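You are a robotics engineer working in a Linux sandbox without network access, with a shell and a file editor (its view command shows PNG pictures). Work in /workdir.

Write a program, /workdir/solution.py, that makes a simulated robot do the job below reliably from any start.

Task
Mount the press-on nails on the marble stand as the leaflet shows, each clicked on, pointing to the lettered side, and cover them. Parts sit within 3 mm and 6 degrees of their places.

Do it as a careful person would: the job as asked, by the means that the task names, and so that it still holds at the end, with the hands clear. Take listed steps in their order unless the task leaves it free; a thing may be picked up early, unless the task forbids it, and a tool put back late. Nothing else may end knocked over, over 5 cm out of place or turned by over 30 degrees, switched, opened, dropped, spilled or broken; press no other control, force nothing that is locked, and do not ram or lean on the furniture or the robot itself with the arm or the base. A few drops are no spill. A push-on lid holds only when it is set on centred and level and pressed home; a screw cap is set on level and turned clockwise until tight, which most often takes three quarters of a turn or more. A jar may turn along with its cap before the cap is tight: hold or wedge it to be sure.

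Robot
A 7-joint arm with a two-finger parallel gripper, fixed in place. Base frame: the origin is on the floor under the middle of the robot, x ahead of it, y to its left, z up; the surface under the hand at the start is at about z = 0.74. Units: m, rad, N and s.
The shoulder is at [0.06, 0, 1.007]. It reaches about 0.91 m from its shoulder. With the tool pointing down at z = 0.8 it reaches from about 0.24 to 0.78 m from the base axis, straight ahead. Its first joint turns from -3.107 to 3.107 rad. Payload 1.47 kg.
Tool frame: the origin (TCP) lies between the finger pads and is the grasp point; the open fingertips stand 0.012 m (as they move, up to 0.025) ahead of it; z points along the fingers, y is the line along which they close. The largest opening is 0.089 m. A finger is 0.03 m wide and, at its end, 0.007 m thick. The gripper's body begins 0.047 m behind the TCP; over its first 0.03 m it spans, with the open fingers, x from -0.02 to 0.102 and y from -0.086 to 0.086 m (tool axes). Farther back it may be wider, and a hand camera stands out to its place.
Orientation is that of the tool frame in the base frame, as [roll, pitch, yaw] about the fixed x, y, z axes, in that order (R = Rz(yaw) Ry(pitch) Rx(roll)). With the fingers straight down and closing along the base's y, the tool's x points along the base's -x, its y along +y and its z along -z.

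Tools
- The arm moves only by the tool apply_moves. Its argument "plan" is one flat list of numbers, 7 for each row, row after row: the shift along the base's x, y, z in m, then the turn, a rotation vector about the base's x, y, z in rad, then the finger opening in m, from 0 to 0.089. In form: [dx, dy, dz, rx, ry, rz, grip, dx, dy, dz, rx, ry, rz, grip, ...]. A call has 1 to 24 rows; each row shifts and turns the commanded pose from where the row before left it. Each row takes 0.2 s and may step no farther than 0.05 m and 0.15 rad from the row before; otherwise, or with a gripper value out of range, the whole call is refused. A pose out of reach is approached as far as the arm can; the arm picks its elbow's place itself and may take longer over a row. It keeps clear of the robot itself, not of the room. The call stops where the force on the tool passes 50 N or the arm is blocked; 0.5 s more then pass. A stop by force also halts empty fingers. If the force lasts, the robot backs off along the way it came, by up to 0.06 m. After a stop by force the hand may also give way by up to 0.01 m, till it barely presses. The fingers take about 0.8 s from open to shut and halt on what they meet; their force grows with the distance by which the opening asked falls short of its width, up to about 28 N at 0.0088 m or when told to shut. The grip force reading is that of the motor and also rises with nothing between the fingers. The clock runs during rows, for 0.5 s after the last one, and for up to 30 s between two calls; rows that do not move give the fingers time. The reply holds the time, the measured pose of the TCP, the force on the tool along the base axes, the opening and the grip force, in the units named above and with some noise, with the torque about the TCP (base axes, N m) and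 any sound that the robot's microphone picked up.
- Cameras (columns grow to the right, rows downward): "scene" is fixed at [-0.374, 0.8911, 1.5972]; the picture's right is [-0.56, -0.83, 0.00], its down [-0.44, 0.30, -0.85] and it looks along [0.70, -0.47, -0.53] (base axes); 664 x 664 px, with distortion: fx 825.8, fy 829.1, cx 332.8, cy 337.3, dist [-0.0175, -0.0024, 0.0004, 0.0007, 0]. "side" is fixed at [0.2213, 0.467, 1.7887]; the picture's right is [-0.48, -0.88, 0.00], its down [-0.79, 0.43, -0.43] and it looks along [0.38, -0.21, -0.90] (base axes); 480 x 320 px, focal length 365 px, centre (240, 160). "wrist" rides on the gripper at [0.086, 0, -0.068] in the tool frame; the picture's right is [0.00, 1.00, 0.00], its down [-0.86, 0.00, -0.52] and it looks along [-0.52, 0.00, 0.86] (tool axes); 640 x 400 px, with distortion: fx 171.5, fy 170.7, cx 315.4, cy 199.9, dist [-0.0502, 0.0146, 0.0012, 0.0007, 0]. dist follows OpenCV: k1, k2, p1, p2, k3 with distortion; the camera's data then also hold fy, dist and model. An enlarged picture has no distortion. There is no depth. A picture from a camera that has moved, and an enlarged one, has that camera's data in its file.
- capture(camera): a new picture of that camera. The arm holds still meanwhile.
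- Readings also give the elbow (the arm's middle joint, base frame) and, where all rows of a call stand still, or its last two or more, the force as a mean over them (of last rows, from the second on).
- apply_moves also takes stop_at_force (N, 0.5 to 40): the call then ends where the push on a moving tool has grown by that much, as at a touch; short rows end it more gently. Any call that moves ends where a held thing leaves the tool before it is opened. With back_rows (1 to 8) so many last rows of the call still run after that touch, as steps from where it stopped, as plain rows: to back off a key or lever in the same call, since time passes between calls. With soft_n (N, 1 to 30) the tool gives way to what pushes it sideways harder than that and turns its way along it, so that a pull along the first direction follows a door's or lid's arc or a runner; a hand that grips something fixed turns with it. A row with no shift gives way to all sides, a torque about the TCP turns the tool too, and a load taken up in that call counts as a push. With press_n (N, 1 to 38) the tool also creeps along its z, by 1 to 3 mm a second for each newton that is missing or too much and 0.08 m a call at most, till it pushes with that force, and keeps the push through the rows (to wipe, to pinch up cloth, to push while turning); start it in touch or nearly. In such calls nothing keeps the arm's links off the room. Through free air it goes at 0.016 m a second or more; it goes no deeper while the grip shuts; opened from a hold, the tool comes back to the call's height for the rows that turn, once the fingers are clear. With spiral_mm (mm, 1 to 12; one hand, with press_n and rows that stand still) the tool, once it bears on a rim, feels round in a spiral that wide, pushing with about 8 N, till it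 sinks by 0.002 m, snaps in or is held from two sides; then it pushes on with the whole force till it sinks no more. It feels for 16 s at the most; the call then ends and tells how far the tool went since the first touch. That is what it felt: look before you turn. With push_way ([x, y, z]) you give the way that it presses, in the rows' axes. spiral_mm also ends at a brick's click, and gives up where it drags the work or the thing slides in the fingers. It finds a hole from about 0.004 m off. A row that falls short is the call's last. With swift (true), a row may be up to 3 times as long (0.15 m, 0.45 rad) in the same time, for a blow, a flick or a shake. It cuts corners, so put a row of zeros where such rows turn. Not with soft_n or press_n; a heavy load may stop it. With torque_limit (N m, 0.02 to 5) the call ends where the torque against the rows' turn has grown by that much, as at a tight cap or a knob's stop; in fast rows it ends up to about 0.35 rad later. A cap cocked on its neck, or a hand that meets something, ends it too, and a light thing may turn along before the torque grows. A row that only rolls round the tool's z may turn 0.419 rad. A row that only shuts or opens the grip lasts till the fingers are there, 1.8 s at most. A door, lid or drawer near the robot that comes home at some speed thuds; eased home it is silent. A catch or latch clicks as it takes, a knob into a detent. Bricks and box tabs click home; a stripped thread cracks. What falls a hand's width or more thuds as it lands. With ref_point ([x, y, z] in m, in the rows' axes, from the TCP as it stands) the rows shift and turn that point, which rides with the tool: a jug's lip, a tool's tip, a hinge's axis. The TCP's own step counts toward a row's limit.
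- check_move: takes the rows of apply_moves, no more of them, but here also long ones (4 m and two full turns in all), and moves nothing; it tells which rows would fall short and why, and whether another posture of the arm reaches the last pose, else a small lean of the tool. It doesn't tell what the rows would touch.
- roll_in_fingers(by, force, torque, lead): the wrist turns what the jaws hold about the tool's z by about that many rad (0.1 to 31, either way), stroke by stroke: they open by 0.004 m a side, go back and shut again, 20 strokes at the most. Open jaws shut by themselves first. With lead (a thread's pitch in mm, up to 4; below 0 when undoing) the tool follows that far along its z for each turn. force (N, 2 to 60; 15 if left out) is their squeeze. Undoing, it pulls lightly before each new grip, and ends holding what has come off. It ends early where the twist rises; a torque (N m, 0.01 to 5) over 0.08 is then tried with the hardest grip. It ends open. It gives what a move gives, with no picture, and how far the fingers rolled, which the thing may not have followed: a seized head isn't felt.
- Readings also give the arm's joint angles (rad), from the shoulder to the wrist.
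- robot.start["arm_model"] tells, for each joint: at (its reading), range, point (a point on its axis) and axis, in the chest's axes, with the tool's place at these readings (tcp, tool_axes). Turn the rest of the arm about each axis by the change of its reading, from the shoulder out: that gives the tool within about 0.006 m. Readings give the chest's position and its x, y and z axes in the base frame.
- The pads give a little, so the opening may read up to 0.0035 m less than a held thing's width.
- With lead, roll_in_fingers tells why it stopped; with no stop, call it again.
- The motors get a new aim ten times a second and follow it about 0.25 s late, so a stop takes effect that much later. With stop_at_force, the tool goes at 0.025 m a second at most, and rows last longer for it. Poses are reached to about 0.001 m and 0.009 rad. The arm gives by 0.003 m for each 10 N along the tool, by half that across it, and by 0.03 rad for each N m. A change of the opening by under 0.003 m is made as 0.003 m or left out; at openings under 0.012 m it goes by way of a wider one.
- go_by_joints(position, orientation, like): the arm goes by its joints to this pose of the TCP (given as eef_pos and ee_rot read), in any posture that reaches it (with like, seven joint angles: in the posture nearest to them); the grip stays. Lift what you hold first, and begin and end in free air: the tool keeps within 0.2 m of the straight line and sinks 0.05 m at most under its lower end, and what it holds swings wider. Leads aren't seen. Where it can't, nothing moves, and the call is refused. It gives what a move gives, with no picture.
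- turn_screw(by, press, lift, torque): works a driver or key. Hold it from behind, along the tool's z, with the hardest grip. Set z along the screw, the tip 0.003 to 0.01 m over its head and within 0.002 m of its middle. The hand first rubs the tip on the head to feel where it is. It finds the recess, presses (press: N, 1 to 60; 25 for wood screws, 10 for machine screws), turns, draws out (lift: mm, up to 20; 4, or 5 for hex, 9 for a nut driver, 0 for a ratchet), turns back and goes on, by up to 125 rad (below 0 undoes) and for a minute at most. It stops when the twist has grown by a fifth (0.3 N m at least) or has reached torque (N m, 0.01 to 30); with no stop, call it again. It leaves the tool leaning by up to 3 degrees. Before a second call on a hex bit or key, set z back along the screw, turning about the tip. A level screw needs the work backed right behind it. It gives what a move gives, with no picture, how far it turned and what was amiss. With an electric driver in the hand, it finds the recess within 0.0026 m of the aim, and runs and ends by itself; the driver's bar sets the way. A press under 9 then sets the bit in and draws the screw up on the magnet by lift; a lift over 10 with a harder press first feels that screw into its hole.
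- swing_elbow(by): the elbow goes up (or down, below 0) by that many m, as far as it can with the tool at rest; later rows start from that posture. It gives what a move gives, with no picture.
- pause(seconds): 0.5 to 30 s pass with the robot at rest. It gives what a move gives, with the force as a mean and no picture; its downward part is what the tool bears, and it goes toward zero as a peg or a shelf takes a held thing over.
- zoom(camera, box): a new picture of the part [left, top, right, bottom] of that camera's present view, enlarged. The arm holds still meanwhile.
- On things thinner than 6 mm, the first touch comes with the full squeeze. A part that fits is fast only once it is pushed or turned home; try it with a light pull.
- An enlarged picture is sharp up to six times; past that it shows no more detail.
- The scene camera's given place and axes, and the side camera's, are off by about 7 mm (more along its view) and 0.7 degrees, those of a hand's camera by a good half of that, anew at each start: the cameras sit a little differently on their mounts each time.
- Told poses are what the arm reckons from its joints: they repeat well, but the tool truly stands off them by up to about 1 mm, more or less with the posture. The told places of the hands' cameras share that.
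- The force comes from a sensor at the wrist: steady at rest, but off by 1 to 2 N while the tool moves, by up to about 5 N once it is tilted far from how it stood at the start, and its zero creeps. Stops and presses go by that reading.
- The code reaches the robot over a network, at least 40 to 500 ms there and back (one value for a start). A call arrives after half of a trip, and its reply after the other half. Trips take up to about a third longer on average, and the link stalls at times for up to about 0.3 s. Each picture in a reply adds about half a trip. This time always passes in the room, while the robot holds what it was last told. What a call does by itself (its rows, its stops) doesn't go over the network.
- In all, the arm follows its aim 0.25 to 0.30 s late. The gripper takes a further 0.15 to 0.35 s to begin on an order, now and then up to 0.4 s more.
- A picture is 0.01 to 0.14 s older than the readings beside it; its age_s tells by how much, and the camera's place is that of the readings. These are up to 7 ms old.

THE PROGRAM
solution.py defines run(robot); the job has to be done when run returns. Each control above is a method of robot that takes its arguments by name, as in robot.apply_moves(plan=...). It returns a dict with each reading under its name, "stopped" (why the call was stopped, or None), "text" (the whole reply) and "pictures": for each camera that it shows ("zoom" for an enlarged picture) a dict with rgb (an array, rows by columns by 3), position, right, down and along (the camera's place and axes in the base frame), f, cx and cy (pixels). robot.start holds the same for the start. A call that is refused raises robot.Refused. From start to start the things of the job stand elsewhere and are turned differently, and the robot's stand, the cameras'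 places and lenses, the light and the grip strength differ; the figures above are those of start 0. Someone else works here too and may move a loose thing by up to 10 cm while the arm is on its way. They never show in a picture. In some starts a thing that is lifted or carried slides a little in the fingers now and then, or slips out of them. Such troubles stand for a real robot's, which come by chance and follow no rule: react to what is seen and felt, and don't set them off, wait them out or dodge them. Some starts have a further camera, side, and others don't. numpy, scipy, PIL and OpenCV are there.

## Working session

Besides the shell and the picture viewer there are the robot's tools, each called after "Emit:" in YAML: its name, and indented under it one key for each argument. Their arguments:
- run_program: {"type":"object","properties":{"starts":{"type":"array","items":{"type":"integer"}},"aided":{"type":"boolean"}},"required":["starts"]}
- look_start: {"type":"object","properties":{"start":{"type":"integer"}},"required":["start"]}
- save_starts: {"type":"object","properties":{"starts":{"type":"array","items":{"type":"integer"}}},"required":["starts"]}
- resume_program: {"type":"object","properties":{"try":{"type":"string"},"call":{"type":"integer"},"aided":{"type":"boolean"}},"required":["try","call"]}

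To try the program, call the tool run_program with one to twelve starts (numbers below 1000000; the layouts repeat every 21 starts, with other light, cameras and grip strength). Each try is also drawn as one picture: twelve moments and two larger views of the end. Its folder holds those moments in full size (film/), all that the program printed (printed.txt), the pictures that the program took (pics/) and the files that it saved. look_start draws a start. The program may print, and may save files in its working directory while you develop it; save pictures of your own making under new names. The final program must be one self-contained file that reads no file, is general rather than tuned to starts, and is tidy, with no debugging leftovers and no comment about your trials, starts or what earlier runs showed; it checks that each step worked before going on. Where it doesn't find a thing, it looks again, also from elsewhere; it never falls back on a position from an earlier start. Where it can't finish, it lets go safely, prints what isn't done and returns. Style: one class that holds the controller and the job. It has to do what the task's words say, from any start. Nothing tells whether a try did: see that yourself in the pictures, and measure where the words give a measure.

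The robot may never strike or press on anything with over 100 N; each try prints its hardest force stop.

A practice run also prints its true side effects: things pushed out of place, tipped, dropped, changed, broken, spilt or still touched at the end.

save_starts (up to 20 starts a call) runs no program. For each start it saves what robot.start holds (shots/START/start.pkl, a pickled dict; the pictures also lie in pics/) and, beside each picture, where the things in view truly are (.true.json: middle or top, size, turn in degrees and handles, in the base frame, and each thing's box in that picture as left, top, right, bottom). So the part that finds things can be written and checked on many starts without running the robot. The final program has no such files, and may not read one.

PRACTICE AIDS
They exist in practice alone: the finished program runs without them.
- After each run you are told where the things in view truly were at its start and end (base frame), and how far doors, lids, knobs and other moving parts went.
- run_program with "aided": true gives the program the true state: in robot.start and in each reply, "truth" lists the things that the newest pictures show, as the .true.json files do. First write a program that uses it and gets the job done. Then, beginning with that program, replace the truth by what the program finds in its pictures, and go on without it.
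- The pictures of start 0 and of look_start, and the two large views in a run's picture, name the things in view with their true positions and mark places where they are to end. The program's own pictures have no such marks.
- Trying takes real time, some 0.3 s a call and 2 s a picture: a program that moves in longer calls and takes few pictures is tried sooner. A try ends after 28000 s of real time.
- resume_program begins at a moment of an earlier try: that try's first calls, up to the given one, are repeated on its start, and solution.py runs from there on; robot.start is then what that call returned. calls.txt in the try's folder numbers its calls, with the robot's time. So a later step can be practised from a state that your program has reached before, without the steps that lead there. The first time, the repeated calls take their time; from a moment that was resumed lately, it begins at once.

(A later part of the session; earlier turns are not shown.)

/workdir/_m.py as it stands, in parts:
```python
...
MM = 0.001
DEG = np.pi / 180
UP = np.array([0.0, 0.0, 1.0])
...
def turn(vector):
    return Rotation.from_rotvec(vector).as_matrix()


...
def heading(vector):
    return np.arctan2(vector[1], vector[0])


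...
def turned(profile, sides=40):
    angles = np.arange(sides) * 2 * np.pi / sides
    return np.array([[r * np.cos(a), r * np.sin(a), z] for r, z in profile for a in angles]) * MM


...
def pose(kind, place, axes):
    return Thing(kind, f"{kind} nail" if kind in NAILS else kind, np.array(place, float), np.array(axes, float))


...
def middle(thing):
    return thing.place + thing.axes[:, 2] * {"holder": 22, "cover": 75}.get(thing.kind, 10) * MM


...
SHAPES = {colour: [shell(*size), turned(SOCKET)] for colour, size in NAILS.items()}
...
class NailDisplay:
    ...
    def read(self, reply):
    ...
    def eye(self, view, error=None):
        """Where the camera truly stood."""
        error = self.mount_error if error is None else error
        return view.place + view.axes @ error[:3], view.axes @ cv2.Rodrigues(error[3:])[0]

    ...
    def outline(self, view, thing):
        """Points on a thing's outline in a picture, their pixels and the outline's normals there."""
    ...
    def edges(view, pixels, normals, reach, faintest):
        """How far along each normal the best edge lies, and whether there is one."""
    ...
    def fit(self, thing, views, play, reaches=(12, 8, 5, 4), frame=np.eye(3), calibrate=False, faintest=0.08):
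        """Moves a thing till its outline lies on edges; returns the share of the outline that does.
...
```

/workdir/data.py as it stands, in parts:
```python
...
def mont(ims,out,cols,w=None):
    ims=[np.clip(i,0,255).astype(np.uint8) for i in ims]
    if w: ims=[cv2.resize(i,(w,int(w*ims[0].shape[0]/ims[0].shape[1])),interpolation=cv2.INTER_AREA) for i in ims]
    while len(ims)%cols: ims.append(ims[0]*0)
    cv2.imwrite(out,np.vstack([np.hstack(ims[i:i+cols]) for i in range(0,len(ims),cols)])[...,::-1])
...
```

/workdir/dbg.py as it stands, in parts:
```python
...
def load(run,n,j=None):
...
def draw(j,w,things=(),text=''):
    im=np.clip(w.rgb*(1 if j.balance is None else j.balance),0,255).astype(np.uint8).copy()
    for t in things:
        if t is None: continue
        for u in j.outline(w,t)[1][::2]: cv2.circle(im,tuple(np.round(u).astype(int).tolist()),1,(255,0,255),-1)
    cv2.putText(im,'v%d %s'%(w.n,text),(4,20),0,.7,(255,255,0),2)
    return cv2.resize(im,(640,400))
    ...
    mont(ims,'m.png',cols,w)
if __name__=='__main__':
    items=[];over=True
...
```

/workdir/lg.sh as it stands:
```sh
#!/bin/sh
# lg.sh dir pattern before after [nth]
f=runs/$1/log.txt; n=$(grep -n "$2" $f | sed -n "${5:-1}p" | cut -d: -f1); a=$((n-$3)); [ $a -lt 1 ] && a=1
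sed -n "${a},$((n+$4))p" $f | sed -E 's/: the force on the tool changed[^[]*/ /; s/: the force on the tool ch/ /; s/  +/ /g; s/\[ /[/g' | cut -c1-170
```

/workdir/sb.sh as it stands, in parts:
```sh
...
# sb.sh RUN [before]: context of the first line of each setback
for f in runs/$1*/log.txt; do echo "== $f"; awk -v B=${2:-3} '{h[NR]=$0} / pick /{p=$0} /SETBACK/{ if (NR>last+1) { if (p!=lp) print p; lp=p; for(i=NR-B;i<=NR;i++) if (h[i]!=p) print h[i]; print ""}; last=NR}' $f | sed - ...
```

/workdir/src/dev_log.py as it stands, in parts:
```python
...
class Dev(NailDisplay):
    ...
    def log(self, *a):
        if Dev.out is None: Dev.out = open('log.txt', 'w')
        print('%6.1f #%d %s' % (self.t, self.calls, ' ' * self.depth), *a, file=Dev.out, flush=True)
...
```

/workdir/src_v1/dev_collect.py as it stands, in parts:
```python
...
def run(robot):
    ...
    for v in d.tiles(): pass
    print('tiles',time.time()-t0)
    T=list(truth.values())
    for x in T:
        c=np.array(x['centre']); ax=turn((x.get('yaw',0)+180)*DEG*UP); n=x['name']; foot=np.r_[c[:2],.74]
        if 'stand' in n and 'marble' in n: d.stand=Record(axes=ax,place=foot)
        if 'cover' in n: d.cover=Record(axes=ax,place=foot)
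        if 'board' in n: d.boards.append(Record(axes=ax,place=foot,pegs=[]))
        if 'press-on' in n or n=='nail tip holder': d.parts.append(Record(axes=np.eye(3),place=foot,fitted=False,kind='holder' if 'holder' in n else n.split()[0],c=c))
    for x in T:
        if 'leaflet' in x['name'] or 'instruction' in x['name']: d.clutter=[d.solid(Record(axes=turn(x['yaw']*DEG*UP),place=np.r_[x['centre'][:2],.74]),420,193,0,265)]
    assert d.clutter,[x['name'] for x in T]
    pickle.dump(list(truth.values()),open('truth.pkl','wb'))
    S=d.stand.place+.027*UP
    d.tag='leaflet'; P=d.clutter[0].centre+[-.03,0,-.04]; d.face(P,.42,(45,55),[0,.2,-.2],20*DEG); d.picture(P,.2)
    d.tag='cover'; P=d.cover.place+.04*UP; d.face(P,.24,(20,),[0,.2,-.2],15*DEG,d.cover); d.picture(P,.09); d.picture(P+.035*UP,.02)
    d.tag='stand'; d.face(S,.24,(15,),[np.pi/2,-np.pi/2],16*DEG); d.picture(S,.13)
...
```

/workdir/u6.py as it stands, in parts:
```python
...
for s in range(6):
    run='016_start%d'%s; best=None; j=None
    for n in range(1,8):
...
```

View /workdir/m.png

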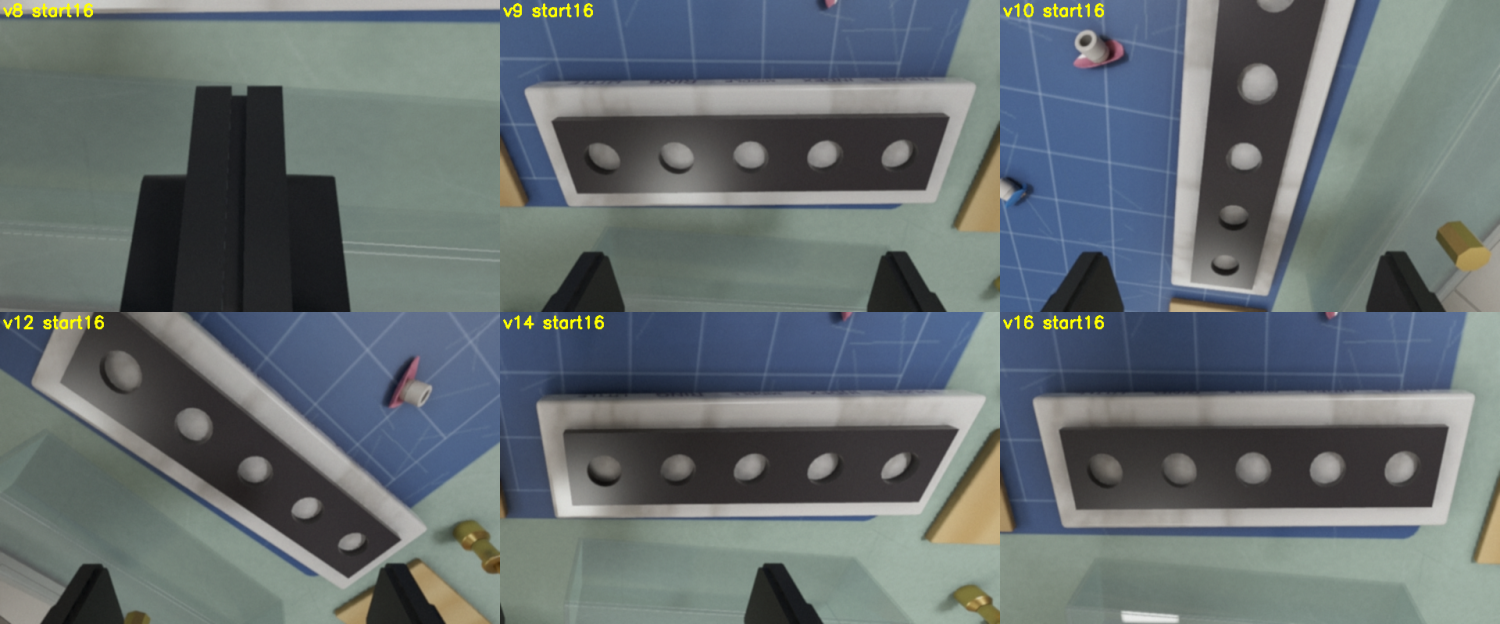

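```bash
cd /workdir && sed -n 1,24p runs/017_start16/log.txt | sed -E 's/: the force on the to+//; s/  +/ /g; s/\[ /[/g' | cut -c1-170; cat > u7.py <<'E'
from dbg import *
import sys
for run in sys.argv[1:]:
    j=None; V=[]
    L=open('runs/'+run+'/log.txt').read()
    import re
    n0=int(re.findall(r'fit stand \[v(\d+) [^\n]*mount',L)[-1])
    for n in range(n0,n0+8): j,v=load(run,n,j); V.append(v)
    T=V[0].truth; T=T['things'] if isinstance(T,dict) else T
    t=[x for x in T if 'marble' in x['name']][0]
    print(run,'table',j.table*1e3,'true',np.array(t['centre'])*1e3,{k:t[k] for k in t if k in('turn','yaw','turn_deg')})
    s=pose('stand',j.stand.place,j.stand.axes)
    for it in range(4):
        sh=j.fit(s,V,(4,4,0,0,0,2),(20,14,10,7,5,4,4) if it==0 else (6,4,4),calibrate=True)
        print('  %.2f'%sh,s.place*1e3,j.mount_error/np.repeat([MM,DEG],3))
    sh=j.fit(s,V,(4,4,3,0,0,2),(10,7,5,4,4),calibrate=True); print(' z%.2f'%sh,s.place*1e3,j.mount_error/np.repeat([MM,DEG],3))
    for v in V:
        c=pose('stand',s.place,s.axes); print('   %.2f'%j.fit(c,[v],(3,3,3,0,0,2),(8,5,4)),(c.place-s.place)*1e3,v.joints)
E
python3 u7.py 017_start16 017_start6
```

```text
 0.0 #0 search
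 0.0 #0 survey
 31.2 #32 fit board [v1 v2 v3 ..] s0.50 d [0.87 0.27 0. ] [0. 0. -0.35]
 31.2 #32 fit board [v1 v2 v3 ..] s0.54 d [-1.38 1.29 0. ] [0. 0. 1.73]
 31.2 #32 fit leaflet [v1 v2 v3 ..] s0.44 d [-0.42 5.53 0. ] [0. 0. -0.87]
 31.2 #32 fit marble [v1 v2 v3 ..] s0.46 d [0.49 -0.54 0. ] [0. 0. -0.74]
 31.2 #32 fit stand [v1 v2 v3 ..] s0.93 d [1.82 0.47 0. ] [0. 0. -0.56] mount [0.93 -2. 1.9 -0.3 -0.08 0.5 ]
 31.2 #32 calibrate
 50.1 #43 reach 8s [546.5 -15.5 806.1] err [0.1 -0.4 0.1] 
 54.1 #44 ! None stopped in row 17 [546.7 -15.7 792. ] [-0.4 -0.1 0.5] w0.0
 56.4 #46 ! None stopped in row 3 [546.8 -15.8 792.1] [-0.3 0. 0.3] w0.0
 57.5 #47 feel_down 26.0 True [0.1 0.2 -14.1] [-0.2 0. 0.1]
 100.7 #82 fit stand [v9 v10 v11 ..] s0.85 d [-2.29 2.7 0. ] [0. 0. 0.7] mount [2.68 -2.04 1.14 -0.09 -0.14 -0.2 ]
 100.7 #82 fit fingertips [v8] s0.44 d [2.2 1.23 -0. ] [0. 0. 0.]
 100.7 #82 fit board [v1 v2 v3 ..] s0.39 d [1.33 1.33 0. ] [0. 0. -0.55]
 100.7 #82 fit board [v1 v2 v3 ..] s0.56 d [0.3 2.09 0. ] [0. 0. 1.89]
 100.7 #82 fit leaflet [v1 v2 v3 ..] s0.53 d [-0.04 1.82 0. ] [0. 0. -0.73]
 100.7 #82 inspect [cover] [650.9 6.4 815.7]
 110.2 #89 recognise [v17 v18] <cover [648.8 7.3 743.1] rpy[0.3 2.8 -3.6] s0.84> d [-0.98 -0.26 0.68] 
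 110.2 #89 note <cover [648.8 7.3 743.1] rpy[0.3 2.8 -3.6] s0.84> [v17 v18]
 110.2 #90 fit case [v19] s0.45 d [0.27 -0.26 0. ] [0. 0. -0.33]
 110.2 #90 -> False cpu 0.2
 116.8 #96 recognise [v20 v21] <cover [654.5 4.3 742.4] rpy[-1.6 1.1 -4.6] s0.88> d [0.14 0.39 -1.52] 
 116.8 #96 note <cover [654.5 4.3 742.4] rpy[-1.6 1.1 -4.6] s0.88> [v20 v21]
017_start16 table 740.6607876391274 true [544.   9. 753.] {'yaw': -89.0}
  0.85 [544.02   8.63 740.66] [ 2.68 -2.04  1.14 -0.09 -0.14 -0.2 ]
  0.83 [544.02   8.69 740.66] [ 2.72 -2.03  1.22 -0.08 -0.16 -0.2 ]
  0.84 [544.02   8.65 740.66] [ 2.72 -2.04  1.18 -0.09 -0.16 -0.2 ]
  0.84 [544.02   8.63 740.66] [ 2.7  -2.04  1.15 -0.09 -0.15 -0.2 ]
 z0.84 [544.02   8.62 740.56] [ 2.68 -2.08  1.22 -0.09 -0.14 -0.2 ]Traceback (most recent call last):
  File "/workdir/u7.py", line 18, in <module>
    c=pose('stand',s.place,s.axes); print('   %.2f'%j.fit(c,[v],(3,3,3,0,0,2),(8,5,4)),(c.place-s.place)*1e3,v.joints)
                                                                                                             ^^^^^^^^
AttributeError: 'types.SimpleNamespace' object has no attribute 'joints'
```

```bash
cd /workdir && cat > u7.py <<'E'
from dbg import *
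import sys,re
from scipy.optimize import least_squares
def things(v):
    T=v.truth; return T['things'] if isinstance(T,dict) else T
def corr(j,v,t,reach=4):
    P,px,n=j.outline(v,t); off,seen=j.edges(v,px,n,reach,.08); k=seen&(abs(off)<2.5)
    return (P[k]-t.place)@t.axes,px[k]+off[k,None]*n[k],n[k]
def gather(run):
    j=None; L=open('runs/'+run+'/log.txt').read()
    n0=int(re.findall(r'fit stand \[v(\d+) [^\n]*mount',L)[-1]); V=[]
    for n in range(n0-1,n0+8): j,v=load(run,n,j); V.append(v)
    s=pose('stand',j.stand.place,j.stand.axes); j.fit(s,V[1:],(4,4,0,0,0,2),(20,14,10,7,5,4,4),calibrate=True); m0=j.mount_error.copy(); D=[]
    for v in V[1:]:
        c=pose('stand',s.place,s.axes); j.fit(c,[v],(3,3,3,1,1,2),(8,5,4)); D.append((v,)+corr(j,v,c))
    t=pose('fingertips',V[0].tcp,V[0].tool); j.fit(t,[V[0]],(2,2,0,0,0,0),(24,16,10,6,4),V[0].tool); F=(V[0],)+corr(j,V[0],t)
    H=[]; table=j.table
    for a,b,rest in re.findall(r'recognise \[v(\d+) v(\d+)\] <holder ([^\n]*)',L):
        x=[float(q) for q in re.findall(r'-?\d+\.\d*',rest)]
        if abs(x[3])+abs(x[4])>8 or x[6]<.7: continue
        for n in (a,b):
            j,v=load(run,int(n),j); h=pose('holder',np.array(x[:3])*MM,np.eye(3))
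            T=min([q for q in things(v) if q['name']=='nail tip holder'],key=lambda q:np.linalg.norm(q['centre']-middle(h)),default=None)
            if T is None or np.linalg.norm(T['centre']-middle(h))>.01: continue
            if j.fit(h,[v],(2,2,2,0,0,0),(8,5,4))>.6: H.append((v,)+corr(j,v,h)+(np.array(T['centre'])-(0,0,.023),))
    return dict(m0=m0,s=s,D=D,F=F,H=H,table=table,true=[x for x in things(V[1]) if 'marble' in x['name']][0])
if __name__=='__main__':
    out={}
    for run in ['016_start%d'%s for s in range(6)]+['017_start%d'%s for s in range(6,18)]:
        g=gather(run)
        for d in g['D']+g['H']+[g['F']]: d[0].rgb=d[0].soft=d[0].classes=d[0].truth=None
        g['s']=(g['s'].place,g['s'].axes); out[run]=g
    pickle.dump(out,open('cal.pkl','wb')); print(g['true'],len(g['H']))
E
python3 u7.py; cat > u8.py <<'E'
import pickle,numpy as np,cv2,sys
from scipy.optimize import least_squares
np.set_printoptions(suppress=True,linewidth=200,precision=2)
G=pickle.load(open('cal.pkl','rb')); MM=1e-3; DEG=np.pi/180
R=lambda v:cv2.Rodrigues(np.array(v,float))[0]
def proj(v,P,p):
    s=(P-v.place-v.axes@p[:3]*MM)@(v.axes@R(p[3:6]*DEG)); x=s[:,:2]/s[:,2:]
    return x*v.f*(1+p[6]/100)+v.centre,s[:,2]
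def miss(d,place,axes,p):
    v,P,px,n=d[:4]; u,z=proj(v,P@axes.T+place,p); return ((u-px)*n).sum(1)*z/v.f/MM
def herr(g,p):
    E=[]
    for d in g['H']:
        v=d[0]; r=least_squares(lambda q:miss(d,d[4]+v.axes[:,:2]@q*MM,np.eye(3),p),[0,0]); E.append(r.x)
    return np.array(E)
for run,g in G.items():
    print(run[4:].ljust(8),end='')
    for tips,foc in ((0,0),(1,0),(0,1),(1,1)):
        def res(x):
            p=x[:7]; place=g['s'][0]+np.r_[x[7:9],0]*MM; axes=R([0,0,x[9]*DEG])@g['s'][1]
            r=[miss(d,place,axes,p)/np.sqrt(len(d[1]))*3 for d in g['D']]+[tips*miss(g['F'],g['F'][0].tcp,g['F'][0].tool,p)/np.sqrt(len(g['F'][1]))*5,p[:3]/4,p[3:6],[p[6]*(.7 if foc else 100)]]
            return np.concatenate(r)
        r=least_squares(res,np.r_[g['m0']/np.repeat([MM,DEG],3),0,0,0,0]); p=r.x[:7]; E=herr(g,p)
        print('| c%4.1f f%5.2f t%4.1f H%5.1f%5.1f '%(r.cost,p[6],np.abs(miss(g['F'],g['F'][0].tcp,g['F'][0].tool,p)).mean(),*E.mean(0)),end='')
    print()
E
python3 u8.py
```

```text
{'name': 'marble nail stand', 'centre': [0.551, 0.149, 0.753], 'size': [0.25, 0.08, 0.027], 'yaw': -92.0, 'tilt': 0, 'foot_top_z': [0.74, 0.767]} 12
start0  | c 6.7 f 0.00 t 0.2 H -0.1 -0.7 | c 6.9 f 0.00 t 0.1 H -0.2 -0.7 | c 6.6 f 0.29 t 0.3 H -0.1 -0.6 | c 6.9 f 0.13 t 0.1 H -0.2 -0.7 
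start1  | c 7.8 f-0.00 t 0.7 H  0.9  0.3 | c 9.9 f-0.00 t 0.2 H  0.6  0.1 | c 7.7 f-0.27 t 0.6 H  0.9  0.3 | c 9.8 f-0.38 t 0.2 H  0.6  0.1 
start2  | c 7.2 f-0.00 t 1.2 H  0.9  0.3 | c12.4 f-0.00 t 0.3 H  0.7 -0.1 | c 7.1 f-0.15 t 1.1 H  0.9  0.3 | c12.1 f-0.61 t 0.3 H  0.7 -0.1 
start3  | c 5.5 f 0.00 t 0.5 H  0.6 -0.1 | c 6.2 f-0.00 t 0.1 H  0.5 -0.3 | c 5.5 f 0.27 t 0.5 H  0.6 -0.1 | c 6.2 f-0.01 t 0.1 H  0.5 -0.3 
start4  | c 5.4 f 0.00 t 0.5 H -0.5 -0.7 | c 6.3 f 0.00 t 0.1 H -0.6 -0.9 | c 5.4 f 0.30 t 0.5 H -0.5 -0.7 | c 6.3 f 0.02 t 0.1 H -0.6 -0.9 
start5  | c 5.4 f 0.00 t 0.5 H  1.3 -0.4 | c 6.7 f 0.00 t 0.1 H  1.1 -0.5 | c 5.2 f 0.57 t 0.6 H  1.2 -0.3 | c 6.7 f 0.35 t 0.2 H  1.0 -0.5 
start6  | c 8.0 f 0.00 t 1.0 H -0.5  0.1 | c12.9 f-0.00 t 0.3 H -0.6 -0.8 | c 7.0 f 1.29 t 1.2 H -0.6  0.3 | c12.9 f-0.05 t 0.3 H -0.6 -0.8 
start7  | c20.9 f-0.00 t 0.7 H -1.2 -1.6 | c24.1 f-0.00 t 0.2 H -0.9 -1.6 | c18.9 f-1.77 t 0.9 H -1.1 -1.8 | c22.2 f-1.60 t 0.2 H -0.9 -1.5 
start8  | c11.1 f 0.00 t 0.4 H  0.7 -0.1 | c11.9 f-0.00 t 0.1 H  0.6 -0.4 | c11.1 f 0.01 t 0.4 H  0.7 -0.1 | c11.9 f-0.23 t 0.1 H  0.6 -0.3 
start9  | c 6.4 f 0.00 t 0.9 H  1.1 -0.3 | c10.3 f 0.00 t 0.3 H  0.7 -0.6 | c 6.0 f 0.83 t 1.1 H  1.1 -0.2 | c10.2 f 0.33 t 0.3 H  0.7 -0.6 
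start10 | c 5.1 f 0.00 t 1.0 H  0.4  1.1 | c 9.0 f-0.00 t 0.2 H  0.3  0.3 | c 5.1 f 0.35 t 1.1 H  0.4  1.2 | c 8.6 f-0.68 t 0.2 H  0.3  0.3 
start11 | c 2.2 f 0.00 t 0.6 H -0.6 -0.6 | c 3.8 f 0.00 t 0.2 H -0.5 -0.7 | c 2.0 f 0.48 t 0.7 H -0.6 -0.5 | c 3.8 f 0.14 t 0.2 H -0.5 -0.7 
start12 | c 7.7 f 0.00 t 0.5 H  0.0 -0.7 | c 8.5 f 0.00 t 0.1 H  0.1 -1.0 | c 7.3 f 0.78 t 0.6 H -0.0 -0.7 | c 8.5 f 0.22 t 0.1 H  0.1 -1.0 
start13 | c 5.9 f 0.00 t 0.1 H  0.7 -0.7 | c 6.0 f 0.00 t 0.0 H  0.7 -0.7 | c 5.9 f 0.25 t 0.1 H  0.7 -0.7 | c 5.9 f 0.25 t 0.0 H  0.7 -0.7 
start14 | c 6.8 f 0.00 t 0.4 H  1.0 -0.5 | c 7.3 f 0.00 t 0.1 H  1.0 -0.2 | c 6.5 f 0.74 t 0.3 H  0.9 -0.4 | c 6.7 f 0.89 t 0.1 H  1.0 -0.2 
start15 | c 7.1 f 0.00 t 0.9 H  0.4 -0.9 | c10.2 f 0.00 t 0.3 H  0.6 -1.2 | c 6.4 f 1.08 t 1.1 H  0.4 -0.8 | c10.1 f 0.32 t 0.3 H  0.6 -1.3 
start16 | c 9.9 f 0.00 t 1.4 H  0.3  1.0 | c16.1 f-0.00 t 0.4 H  0.0  0.2 | c 9.6 f 0.59 t 1.5 H  0.3  1.1 | c15.8 f-0.58 t 0.3 H  0.0  0.2 
start17 | c 5.5 f 0.00 t 1.1 H  0.7 -0.1 | c 9.8 f-0.00 t 0.3 H  0.4 -0.8 | c 5.4 f 0.44 t 1.1 H  0.7 -0.1 | c 9.6 f-0.50 t 0.3 H  0.5 -0.8 
```

```bash
cd /workdir && cat > u9.py <<'E'
from dbg import *
from u7 import things
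import re,sys
run='017_start16'; j=None
for n,kind,pl,yaw in ((155,'white',(751.1,-290.3,740),69),(156,'white',(751.1,-290.3,740),69),(157,'white',(751.1,-290.3,740),69),(145,'purple',(540,-295,748),180)):
    j,v=load(run,n,j); t=pose(kind,np.array(pl)*MM,turn(yaw*DEG*UP)); p=t.place.copy(); e,a=j.eye(v)
    s=j.fit(t,[v],(4,4,0,0,0,3),(24,16,10,6,4),a); print(n,'%.2f'%s,(t.place-p)@a*1e3,'eye',(e-p)*1e3,j.mount_error/np.repeat([MM,DEG],3),[ (x['centre'],x['yaw']) for x in things(v) if kind in x['name']])
E
python3 u9.py; grep -n "v15[5-7]\|white.*grasp" runs/017_start16/log.txt | head -8 | sed -E 's/  +/ /g; s/\[ /[/g' | cut -c1-150
```

```text
155 0.00 [0. 0. 0.] eye [-301.5   386.92  164.43] [ 1.48 -3.93 -0.   -0.09 -0.14 -0.2 ] [([0.752, -0.288, 0.748], 159.0)]
156 0.00 [0. 0. 0.] eye [-302.4   386.52  181.88] [ 1.48 -3.93 -0.   -0.09 -0.14 -0.2 ] [([0.752, -0.288, 0.748], 159.0)]
157 0.75 [-2.57 -0.13  0.  ] eye [-18.17   7.7  170.02] [ 1.48 -3.93 -0.   -0.09 -0.14 -0.2 ] [([0.752, -0.288, 0.748], 159.0)]
547:1000.7 #856 in_hand v155 [0.53 0.53 0.38 0.53 0.39] [-3.09 0.16 -0. ] [-0. -3. 0.]
548:1000.7 #856 fit holder [v155] s0.53 d [1.08 0.57 0. ] [0. 0. 0.]
568:1024.5 #876 recognise [v156] <red [541.2 95.2 798.7] rpy[0.2 0.7 -178.7] s0.75> d [0.39 0.49 -0. ] dyaw -0.1
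572:1024.5 #876 pick <white [748.3 -291.7 740.7] rpy[0. 0. 68.5] s0.64> grasp(w32.0 o44.0 tcp[733.1 -282.9 767.9] lean-54 put-54 c3.0)
573:1041.3 #888 recognise [v157] <white [752. -287.9 741.1] rpy[0. 0. 69.3] s0.89> d [3.76 3.73 0. ] dyaw 0.8
727:1346.3 #1124 pick <white [748.6 -291.5 740.7] rpy[0. 0. 68.6] s0.89> grasp(w32.0 o44.0 tcp[733.4 -282.8 767.9] lean-54 put-54 c3.1)
847:1556.6 #1292 pick <white [748.5 -291.4 740.7] rpy[0. 0. 68.6] s0.78> grasp(w32.0 o44.0 tcp[733.4 -282.7 767.9] lean-54 put-54 c3.9)
913:1661.8 #1381 pick <white [748. -291.4 740.7] rpy[0. 0. 68.7] s0.82> grasp(w32.0 o44.0 tcp[732.9 -282.7 767.9] lean-54 put-54 c3.6)Traceback (most recent call last):
  File "/workdir/u9.py", line 7, in <module>
    s=j.fit(t,[v],(4,4,0,0,0,3),(24,16,10,6,4),a); print(n,'%.2f'%s,(t.place-p)@a*1e3,'eye',(e-p)*1e3,j.mount_error/np.repeat([MM,DEG],3),[ (x['centre'],x['yaw']) for x in things(v) if kind in x['name']])
                                                                                                                                                         ~^^^^^^^
KeyError: 'yaw'
```

```bash
cd /workdir && ./lg.sh 017_start7 "SETBACK the holder does not go in" 52 0 | grep -v " ! \|\->\|line_up" | cut -c1-130 | head -40; sed -n 4,14p runs/017_start7/log.txt | sed -E 's/: the force on the to+//; s/  +/ /g; s/\[ /[/g' | cut -c1-170
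```

```text
 772.2 #583 feel_down 19.0 True [0.2 -0.1 -3.4] [0.5 -0.2 0.5]
 772.2 #583 hold [1.95 0.4 33.42] w20.2 <holder [545.4 232.8 769. ] rpy[-0.1 -0.2 -96.1] s0.84>
 774.3 #586 fit stand [v88] s0.65 d [-0.07 0.17 0. ] [0. 0. 0.06]
 774.3 #587 hold [1.92 0.44 33.42] w20.2 <holder [545.2 232.7 774.4] rpy[-0.6 -0.2 -96.1] s0.84>
 774.3 #587 in_hand v89 [0.78 0.78 0.8 0.32 0.37] [-0.03 0.04 -0. ] [-0. 0.5 0. ]
 777.0 #589 reach 3s [547.6 232.8 804.8] err [-0.06 0.13 0.67] [0.11 0.15 -0.16]
 783.6 #593 feel_down 19.0 True [0.5 0. -3.2] [0.7 -0.1 0.4]
 783.6 #593 hold [1.92 0.44 33.4 ] w20.2 <holder [545.3 233.8 769. ] rpy[-0.2 0.2 -96.1] s0.84>
 785.7 #596 fit stand [v90] s0.66 d [-0.14 0.38 0. ] [0. 0. -0.02]
 785.7 #597 hold [2.38 0.52 33.4 ] w20.2 <holder [544.6 233.4 774.9] rpy[0.5 0.1 -96.1] s0.84>
 785.7 #597 in_hand v91 [0.77 0.75 0.78 0.32 0.54] [0.46 0.08 0. ] [0. -0.7 -0. ]
 792.9 #603 reach 7s [549.3 232.9 804.8] err [-0.21 0.33 -0.66] [-0.22 -0.12 -0.13]
 799.2 #607 feel_down 19.0 True [0.8 0.1 -1.9] [0.5 0. 0.1]
 799.2 #607 hold [2.39 0.52 33.33] w20.2 <holder [546.5 234.1 769. ] rpy[0.1 -0.2 -96.1] s0.84>
 801.3 #610 fit stand [v92] s0.67 d [-0.06 0. 0. ] [0. 0. -0.01]
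 801.3 #611 hold [2.64 -0.06 33.33] w20.2 <holder [545.6 233.3 774.5] rpy[0.8 -0.2 -96.1] s0.84>
 801.3 #611 in_hand v93 [0.68 0.68 0.69 0.3 0.55] [0.25 -0.58 0. ] [0. -0.7 -0. ]
 808.4 #617 reach 7s [548. 233.6 804.6] err [-0.38 -0.49 0.37] [0.04 -0.54 0.38]
 814.9 #621 feel_down 19.0 True [1.1 0.4 -2.6] [0.9 -0.5 0.6]
 814.9 #621 hold [2.63 -0.06 33.56] w20.2 <holder [544.8 233.9 769. ] rpy[0.5 0.1 -95.6] s0.84>
 816.9 #624 fit stand [v94] s0.65 d [0.03 0.05 0. ] [0. 0. -0.03]
 816.9 #625 hold [2.55 0.22 33.56] w20.2 <holder [544.6 233.9 774.9] rpy[0.4 0.1 -95.6] s0.84>
 816.9 #625 in_hand v95 [0.67 0.67 0.68 0.37 0.25] [-0.09 0.28 0. ] [-0. 0.2 0. ]
 823.8 #631 reach 7s [548.7 232.3 804.9] err [-0.64 0.33 0.32] [0.05 -0.38 -0.1 ]
 830.5 #635 feel_down 19.0 True [0.4 0.2 -3. ] [0.7 -0.4 0.7]
 830.5 #635 hold [2.55 0.22 33.36] w20.2 <holder [544.7 233.5 769. ] rpy[0.4 0.1 -96.1] s0.84>
 832.6 #638 fit stand [v96] s0.67 d [0.33 -0.36 0. ] [0. 0. 0.05]
 832.6 #639 hold [2.14 0.11 33.36] w20.2 <holder [544.7 233.2 774.2] rpy[0.4 0.1 -96.1] s0.84>
 832.6 #639 in_hand v97 [0.68 0.67 0.68 0.35 0.3 ] [-0.42 -0.11 0. ] [-0. 0. 0.]
 839.5 #645 reach 7s [548.8 234.1 804.7] err [0.43 -0.16 0.31] [0.03 0.1 0.08]
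 846.0 #649 feel_down 19.0 True [0. -0.5 -2.6] [0.7 -0.2 0.3]
 846.0 #649 hold [2.13 0.11 33.57] w20.2 <holder [545.6 233.9 769. ] rpy[-0.1 0.1 -95.9] s0.84>
 848.1 #651 SETBACK the holder does not go in
 37.1 #34 fit board [v1 v2 v3 ..] s0.32 d [-0.67 1.29 0. ] [0. 0. -1.7]
 37.1 #34 fit leaflet [v1 v2 v3 ..] s0.56 d [-1.5 -1.39 0. ] [0. 0. -0.31]
 37.1 #34 fit marble [v1 v2 v3 ..] s0.33 d [2.36 -1.66 0. ] [0. 0. -0.93]
 37.1 #34 fit stand [v1 v2 v3 ..] s0.93 d [-1.59 2.77 0. ] [0. 0. 0.8] mount [2.04 -0.43 -8.6 0.12 -0.14 0.31]
 37.1 #34 calibrate
 54.5 #44 reach 7s [536.7 119. 805.2] err [0.2 -0.2 -0.3] 
 58.1 #45 ! None stopped in row 14 [536.7 118. 793.4] [0.1 -0.4 0. ] w0.0
 60.5 #47 ! None stopped in row 3 [536.7 118.1 793.4] [-0.3 -0.3 0.6] w0.0
 61.7 #48 feel_down 26.0 True [-0.1 -0.6 -11.5] [0. -0.1 0.3]
 101.5 #78 fit stand [v9 v10 v11 ..] s0.83 d [-0.99 0.1 0. ] [0. 0. 0.16] mount [4.04 -0.48 -10.15 0.07 -0.4 0.12]
 101.5 #78 fit fingertips [v8] s0.54 d [-0.64 -0.8 0. ] [0. 0. 0.]grep: warning: stray \ before -
```

```bash
cd /workdir && cat > u9.py <<'E'
from dbg import *
import _m
_m.SHAPES['holes']=[turned([(10.5,27)])+(i*.044,0,0) for i in range(-2,3)]
ims=[]; j=None
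for n in (86,88,89):
    j,v=load('017_start7',n,j); print(j.stand.place*1e3,heading(j.stand.axes[:,0])/DEG,j.tcp*1e3)
    ims.append(draw(j,v,[j.stand,pose('holes',j.stand.place,j.stand.axes),j.held]))
mont(ims,'m.png',3,640)
E
python3 u9.py; grep "fit stand\|insert" runs/017_start7/log.txt | sed -n 3,22p | sed -E 's/  +/ /g; s/\[ /[/g' | cut -c1-100
```

```text
[535.4  142.34 741.96] -95.87569482616564 [547.6 229.3 809.2]
[535.88 145.79 741.96] -96.01487742050107 [548.2 232.1 807.7]
[535.8  145.96 741.96] -95.95301456001637 [548.2 232.1 807.7]
 254.4 #192 insert 2
 263.0 #198 fit stand [v42] s0.99 d [0.22 0.16 0. ] [0. 0. 0.03]
 272.1 #206 fit stand [v44] s0.96 d [0.32 0.5 0. ] [0. 0. -0.06]
 319.0 #242 insert 1
 326.6 #248 fit stand [v48] s0.79 d [-1.94 -0.33 0. ] [0. 0. 0.07]
 331.5 #252 fit stand [v50] s0.84 d [-0.1 -0.14 0. ] [0. 0. -0.03]
 342.2 #262 fit stand [v52] s0.86 d [-0.63 -0.2 0. ] [0. 0. -0.01]
 357.2 #276 fit stand [v54] s0.88 d [0.26 0.06 0. ] [0. 0. 0.04]
 367.9 #286 fit stand [v56] s0.83 d [0.16 0.22 0. ] [0. 0. -0.03]
 474.6 #363 insert 0
 480.9 #368 fit stand [v63] s0.83 d [0.28 0.53 0. ] [0. 0. -0.]
 485.9 #372 fit stand [v65] s0.82 d [-0.45 -0.4 0. ] [0. 0. -0.04]
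 585.1 #444 insert -1
 589.7 #448 fit stand [v72] s0.77 d [-0.41 -0.32 0. ] [0. 0. 0.14]
 597.5 #454 fit stand [v74] s0.63 d [-0.55 0.15 0. ] [0. 0. -0.13]
 749.5 #567 insert -2
 758.0 #572 fit stand [v84] s0.75 d [0.48 0.89 0. ] [0. 0. 0.11]
 762.9 #576 fit stand [v86] s0.66 d [0.47 3.45 0. ] [0. 0. -0.14]
 774.3 #586 fit stand [v88] s0.65 d [-0.07 0.17 0. ] [0. 0. 0.06]
 785.7 #596 fit stand [v90] s0.66 d [-0.14 0.38 0. ] [0. 0. -0.02]
```

View /workdir/m.png

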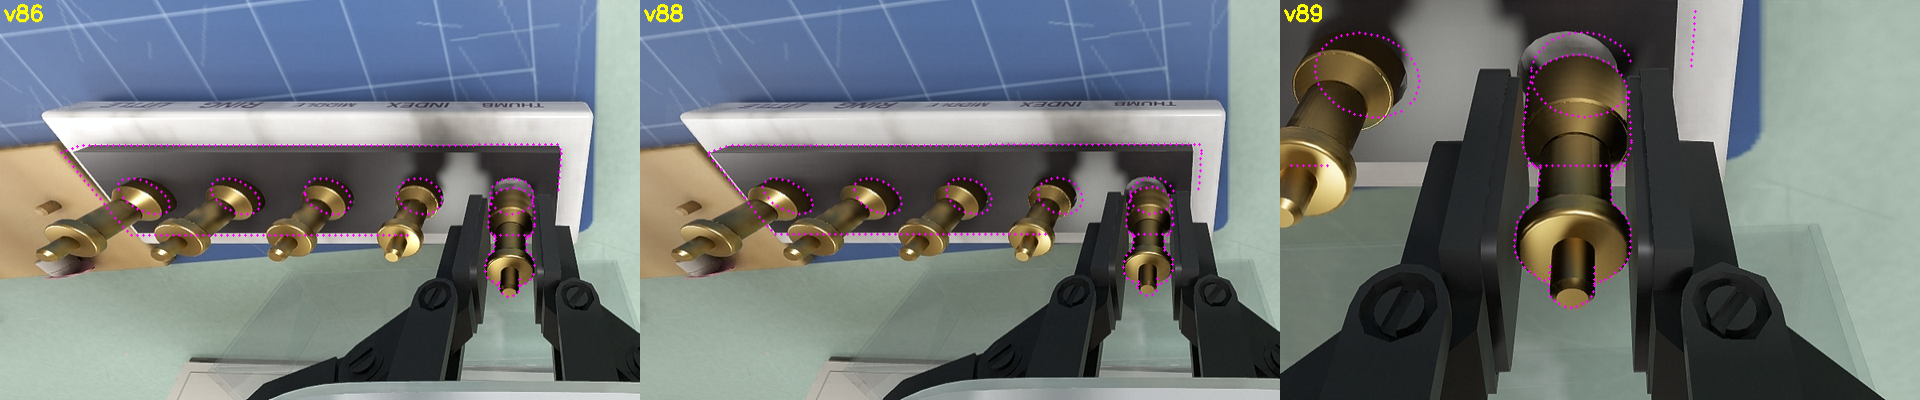

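```bash
cd /workdir && grep -n " ! " runs/017_start16/log.txt | awk '{print}' | grep -v "stopped in row [0-9]*: the force on the t" | cut -c1-150 | head -8; grep -n "bear" runs/017_start16/log.txt | awk -F'[][]' '{split($4,a," "); if (a[3]>33) print}' | sed -E 's/  +/ /g' | cut -c1-100; ./lg.sh 017_start10 "insert 0" 0 200 3 | grep -v " ! \|line_up\|> <" | cut -c1-140 | awk 'NR<26 || /SETBACK/'
```

```text
561:1018.7 #870    ! snap  [538.5  94.7 829. ] [ 1.1  2.  21.7] w15.5
666:1223.6 #1033    ! snap  [540.7 -78.8 825.9] [ 0.6  0.5 24. ] w12.5
821:1524.0 #1265    ! snap  [540.2  50.8 827.3] [ 0.3  2.1 25.3] w12.7
902:1656.2 #1375    ! snap  [542.1 -33.8 828.4] [ 0.6  0.6 19.8] w12.7
1581.9 #1107 insert 0
1586.0 #1111 fit stand [v152] s0.82 d [0.05 0.07 0. ] [0. 0. 0.02]
1586.0 #1113 hold [1.66 0.14 93.85] w16.1 <cover [535.4 166. 834.9] rpy[0. 0. -79.] s0.86>
1586.0 #1113 in_hand v154 [0.5 0.35 0.52 0.43 0.21 0.42] [1.71 0.29 -0. ] [0.1 -0.2 -4.9]
1592.1 #1115 reach 6s [539.3 165.4 866.9] err [-0.04 -0.38 0.3 ] [-0.29 -0.29 0.22]
1592.1 #1116 fit stand [v155] s0.79 d [-0.22 0.32 0. ] [0. 0. -0.01]
1592.1 #1118 hold [1.74 0.25 93.85] w16.1 <cover [537.6 165.1 773.3] rpy[0. 0. -83.1] s0.86>
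1592.1 #1118 in_hand v157 [0.55 0.49 0.53 0.47 0.17 0.43] [0.08 0.11 -0. ] [-0.3 0.3 -0.6]
1598.2 #1122 reach 6s [538.7 166. 863.4] err [-0.12 0.15 -0.51] [0. 0. -0.24]
1605.0 #1126 feel_down 19.0 True [0.3 -0.1 -2.5] [-0.2 -0.1 0.7]
1605.0 #1126 hold [1.74 0.25 93.34] w16.1 <cover [537.2 166.3 767.1] rpy[0. 0.1 -84.2] s0.86>
1607.2 #1129 fit stand [v158] s0.73 d [0.25 -0.03 0. ] [0. 0. 0.02]
1607.2 #1131 hold [1.56 0.56 93.34] w16.1 <cover [537.1 166.6 772.6] rpy[0. 0. -83.9] s0.86>
1607.2 #1131 in_hand v160 [0.53 0.55 0.21 0.48 0.24 0.59] [-0.18 0.31 0. ] [0. -0. -0.2]
1615.6 #1137 reach 8s [538.8 165.7 862.9] err [-0.68 -0.2 -0.2 ] [-0. -0. 0.]
1622.0 #1141 feel_down 19.0 True [0.2 -0.1 -2.7] [-0.2 -0.1 0.3]
1622.0 #1141 hold [1.56 0.56 92.94] w16.1 <cover [536.7 165.8 767.1] rpy[0. 0. -83.9] s0.86>
1624.3 #1144 fit stand [v161] s0.77 d [-0.15 -0.03 0. ] [0. 0. 0.02]
1624.3 #1146 hold [2.89 0.61 92.94] w16.1 <cover [535.3 165.5 772.7] rpy[0. 0. -84.9] s0.86>
1624.3 #1146 in_hand v163 [0.46 0.49 0.51 0.33 0.2 0.51] [1.34 0.05 -0. ] [0. 0. 1.]
1632.8 #1152 reach 8s [541. 165.8 862.5] err [0.43 1.11 0.3 ] [-0. -0. 0.26]
1642.8 #1158 feel_down 19.0 True [-0.6 -0.6 -3.6] [-0.4 0. -1.3]
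1642.8 #1158 hold [2.89 0.61 92.14] w16.1 <cover [537.9 166.7 767.1] rpy[0. 0. -83.6] s0.86>
1645.1 #1161 fit stand [v164] s0.80 d [-0.17 -0.07 0. ] [0. 0. -0.1]
1645.1 #1163 hold [2.87 0.66 92.14] w16.1 <cover [537.9 166.5 772.8] rpy[0. 0. -83.] s0.86>
1692.5 #1201 SETBACK the cover does not go in
1692.5 #1201 SETBACK the cover does not go in
1759.4 #1251 SETBACK the cover slipped out of the fingers
1759.4 #1251 SETBACK the cover slipped out of the fingers
1809.5 #1291 SETBACK the hand met something on its way
1809.5 #1291 SETBACK the hand met something on its way
```

```bash
cd /workdir && cat > u9.py <<'E'
from dbg import *
ims=[]; j=None
for n in (153,154,158,159,160,163):
    j,v=load('017_start10',n,j); h=j.held
    ims.append(draw(j,v,[j.stand,pose('case',h.place,h.axes),h]))
mont(ims,'m.png',3,640)
E
python3 u9.py; ./lg.sh 017_start10 "SETBACK the cover slipped" 7 36 | grep -v "line_up\|> <" | cut -c1-130; grep -n "stop" runs/017_start16/calls.txt | head -3;  grep -n "hand met" -B6 runs/017_start16/log.txt | sed -E 's/  +/ /g' | cut -c1-130 | head -8
```

```text
1736.3 #1234 recognise [v177] <cover [387.1 258.2 740. ] rpy[0. 0. -55.2] s0.75> d [-0.22 -0.67 0. ] dyaw 0.4
1743.7 #1240 reach 7s [387.1 258.2 859.1] err [-0.9 0.23 0.1 ] [-0.09 0.07 0.27]
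1748.8 #1244 reach 5s [387.1 258.2 839.1] err [0.3 0.43 -0.16] [-0.09 0.08 -0.3 ]
1751.9 #1246 feel_down 4.8 False [0.1 -0.2 -4.2] [-0.3 0.3 0.4]
1753.5 #1247 hold [0.3 -0.15 94.74] w16.1 <cover [387.1 258.2 740. ] rpy[0. 0. -55.2] s0.84>
1754.9 #1248 insert 0
1759.4 #1251 ! None the held thing left the tool; the comm [408.8 160.4 920.7] [-0.3 0.1 0.5] w0.0
1759.4 #1251 SETBACK the cover slipped out of the fingers
1759.4 #1251 SETBACK the cover slipped out of the fingers
1759.4 #1251 let_go
1759.4 #1251 search
1765.2 #1256 inspect [cover] [413.1 169.2 815.1]
1771.9 #1262 recognise [v179 v180] <cover [403.4 168.8 749.7] rpy[0.7 4.8 1.9] s0.35> d [-2.27 -0.58 5.15] 
1779.4 #1268 recognise [v181 v182] <cover [408.7 173.3 740.8] rpy[2.2 0.6 10.7] s0.86> d [-0.1 0.3 -8.12] 
1779.4 #1268 note <cover [408.7 173.3 740.8] rpy[2.2 0.6 10.7] s0.86> [v181 v182]
1779.4 #1269 fit case [v183] s0.79 d [-0.01 -0.15 0. ] [0. 0. -0.34]
1779.4 #1269 -> True cpu 0.3
1779.4 #1269 mount <cover [409.9 170.6 740.8] rpy[0. 0. -79.3] s0.86>
1779.4 #1269 plan <cover [409.9 170.6 740.8] rpy[0. 0. -79.3] s0.86>
1779.4 #1269 -> grasp(w16.0 o28.0 tcp[409.9 170.6 834.9] lean-0 putNone c0.1) cpu 0.0
1779.4 #1269 pick <cover [409.9 170.6 740.8] rpy[0. 0. -79.3] s0.86> grasp(w16.0 o28.0 tcp[409.9 170.6 834.9] lean-0 putNone c0.1)
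1786.8 #1274 recognise [v184] <cover [409. 168.5 740.8] rpy[0. 0. -78.3] s0.79> d [-0.95 -2.09 0. ] dyaw 1.0
1789.7 #1276 reach 3s [409. 168.5 860.1] err [-0.19 -0.1 -0.4 ] [-0.2 -0.04 0.3 ]
1792.7 #1278 reach 3s [409. 168.5 839.9] err [-0.09 -0. 0.44] [-0.2 -0.04 -0.21]
1796.0 #1280 feel_down 5.4 False [0.1 0.3 -5.4] [-0.2 0.1 0.6]
1797.6 #1281 hold [0.05 0.43 94.13] w16.1 <cover [409. 168.7 740.8] rpy[0. 0. -78.3] s0.86>
1799.0 #1282 insert 0
1805.9 #1288 fit stand [v185] s0.82 d [0.43 -0.32 0. ] [0. 0. -0.06]
1805.9 #1290 hold [0.81 0.38 94.13] w16.1 <cover [536.4 165.8 835.2] rpy[0. 0. -113.1] s0.86>
1805.9 #1290 in_hand v187 [0.47 0.45 0.44 0.43 0.28 0.51] [0.76 -0.05 0. ] [0.1 -0. 29.5]
1809.5 #1291 ! None stopped in row 3: the force on the too [537.5 166. 907.7] [-0.1 0.3 -0.9] w16.1
1809.5 #1291 SETBACK the hand met something on its way
1809.5 #1291 SETBACK the hand met something on its way
1809.5 #1291 let_go
1810.9 #1292 set_aside 0
1820.2 #1299 reach 5s [390.9 220.2 844.5] err [0.08 -0.35 0.41] [-0.03 -0.02 -0.11]
1823.5 #1300 ! None stopped in row 12: the force on the to [391.5 220. 835.5] [-0.5 0.4 0.4] w16.1
1826.3 #1302 ! None stopped in row 3: the force on the too [391.6 220.1 835.4] [-0.9 -0.4 2.3] w16.1
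1827.5 #1303 feel_down 25.0 True [0.6 0.3 -9.5] [-0.3 0.4 0.7]
1827.5 #1303 release 0.01
1831.6 #1306 search
1837.1 #1311 inspect [cover] [394.8 220.9 815.1]
294- 608.4 #520 line_up 2
295- 608.4 #521 fit stand [v100] s0.88 d [-0.14 -2.03 0. ] [0. 0. 0.01]
296- 608.4 #522 hold [-0.74 -0.29 35.54] w17.3 <holder [545. -75.8 835.4] rpy[ 1.4 -0. -88.3] s0.75>
297- 608.4 #522 in_hand v101 [0.59 0.6 0.59 0.4 0.35] [-0.68 -0.31 -0. ] [ 0. -1.3 0. ]
298- 608.4 #522 -> <holder [544. -77.3 760.7] rpy[ 0. 0. -88.6] s0.00> cpu 0.1
299- 610.9 #523 ! None stopped in row 3: the force on the too [544.8 -76.4 845.2] [-0.3 0.6 0.6] w17.3
300: 610.9 #523 SETBACK the hand met something on its way
301: 610.9 #523 SETBACK the hand met something on its way
```

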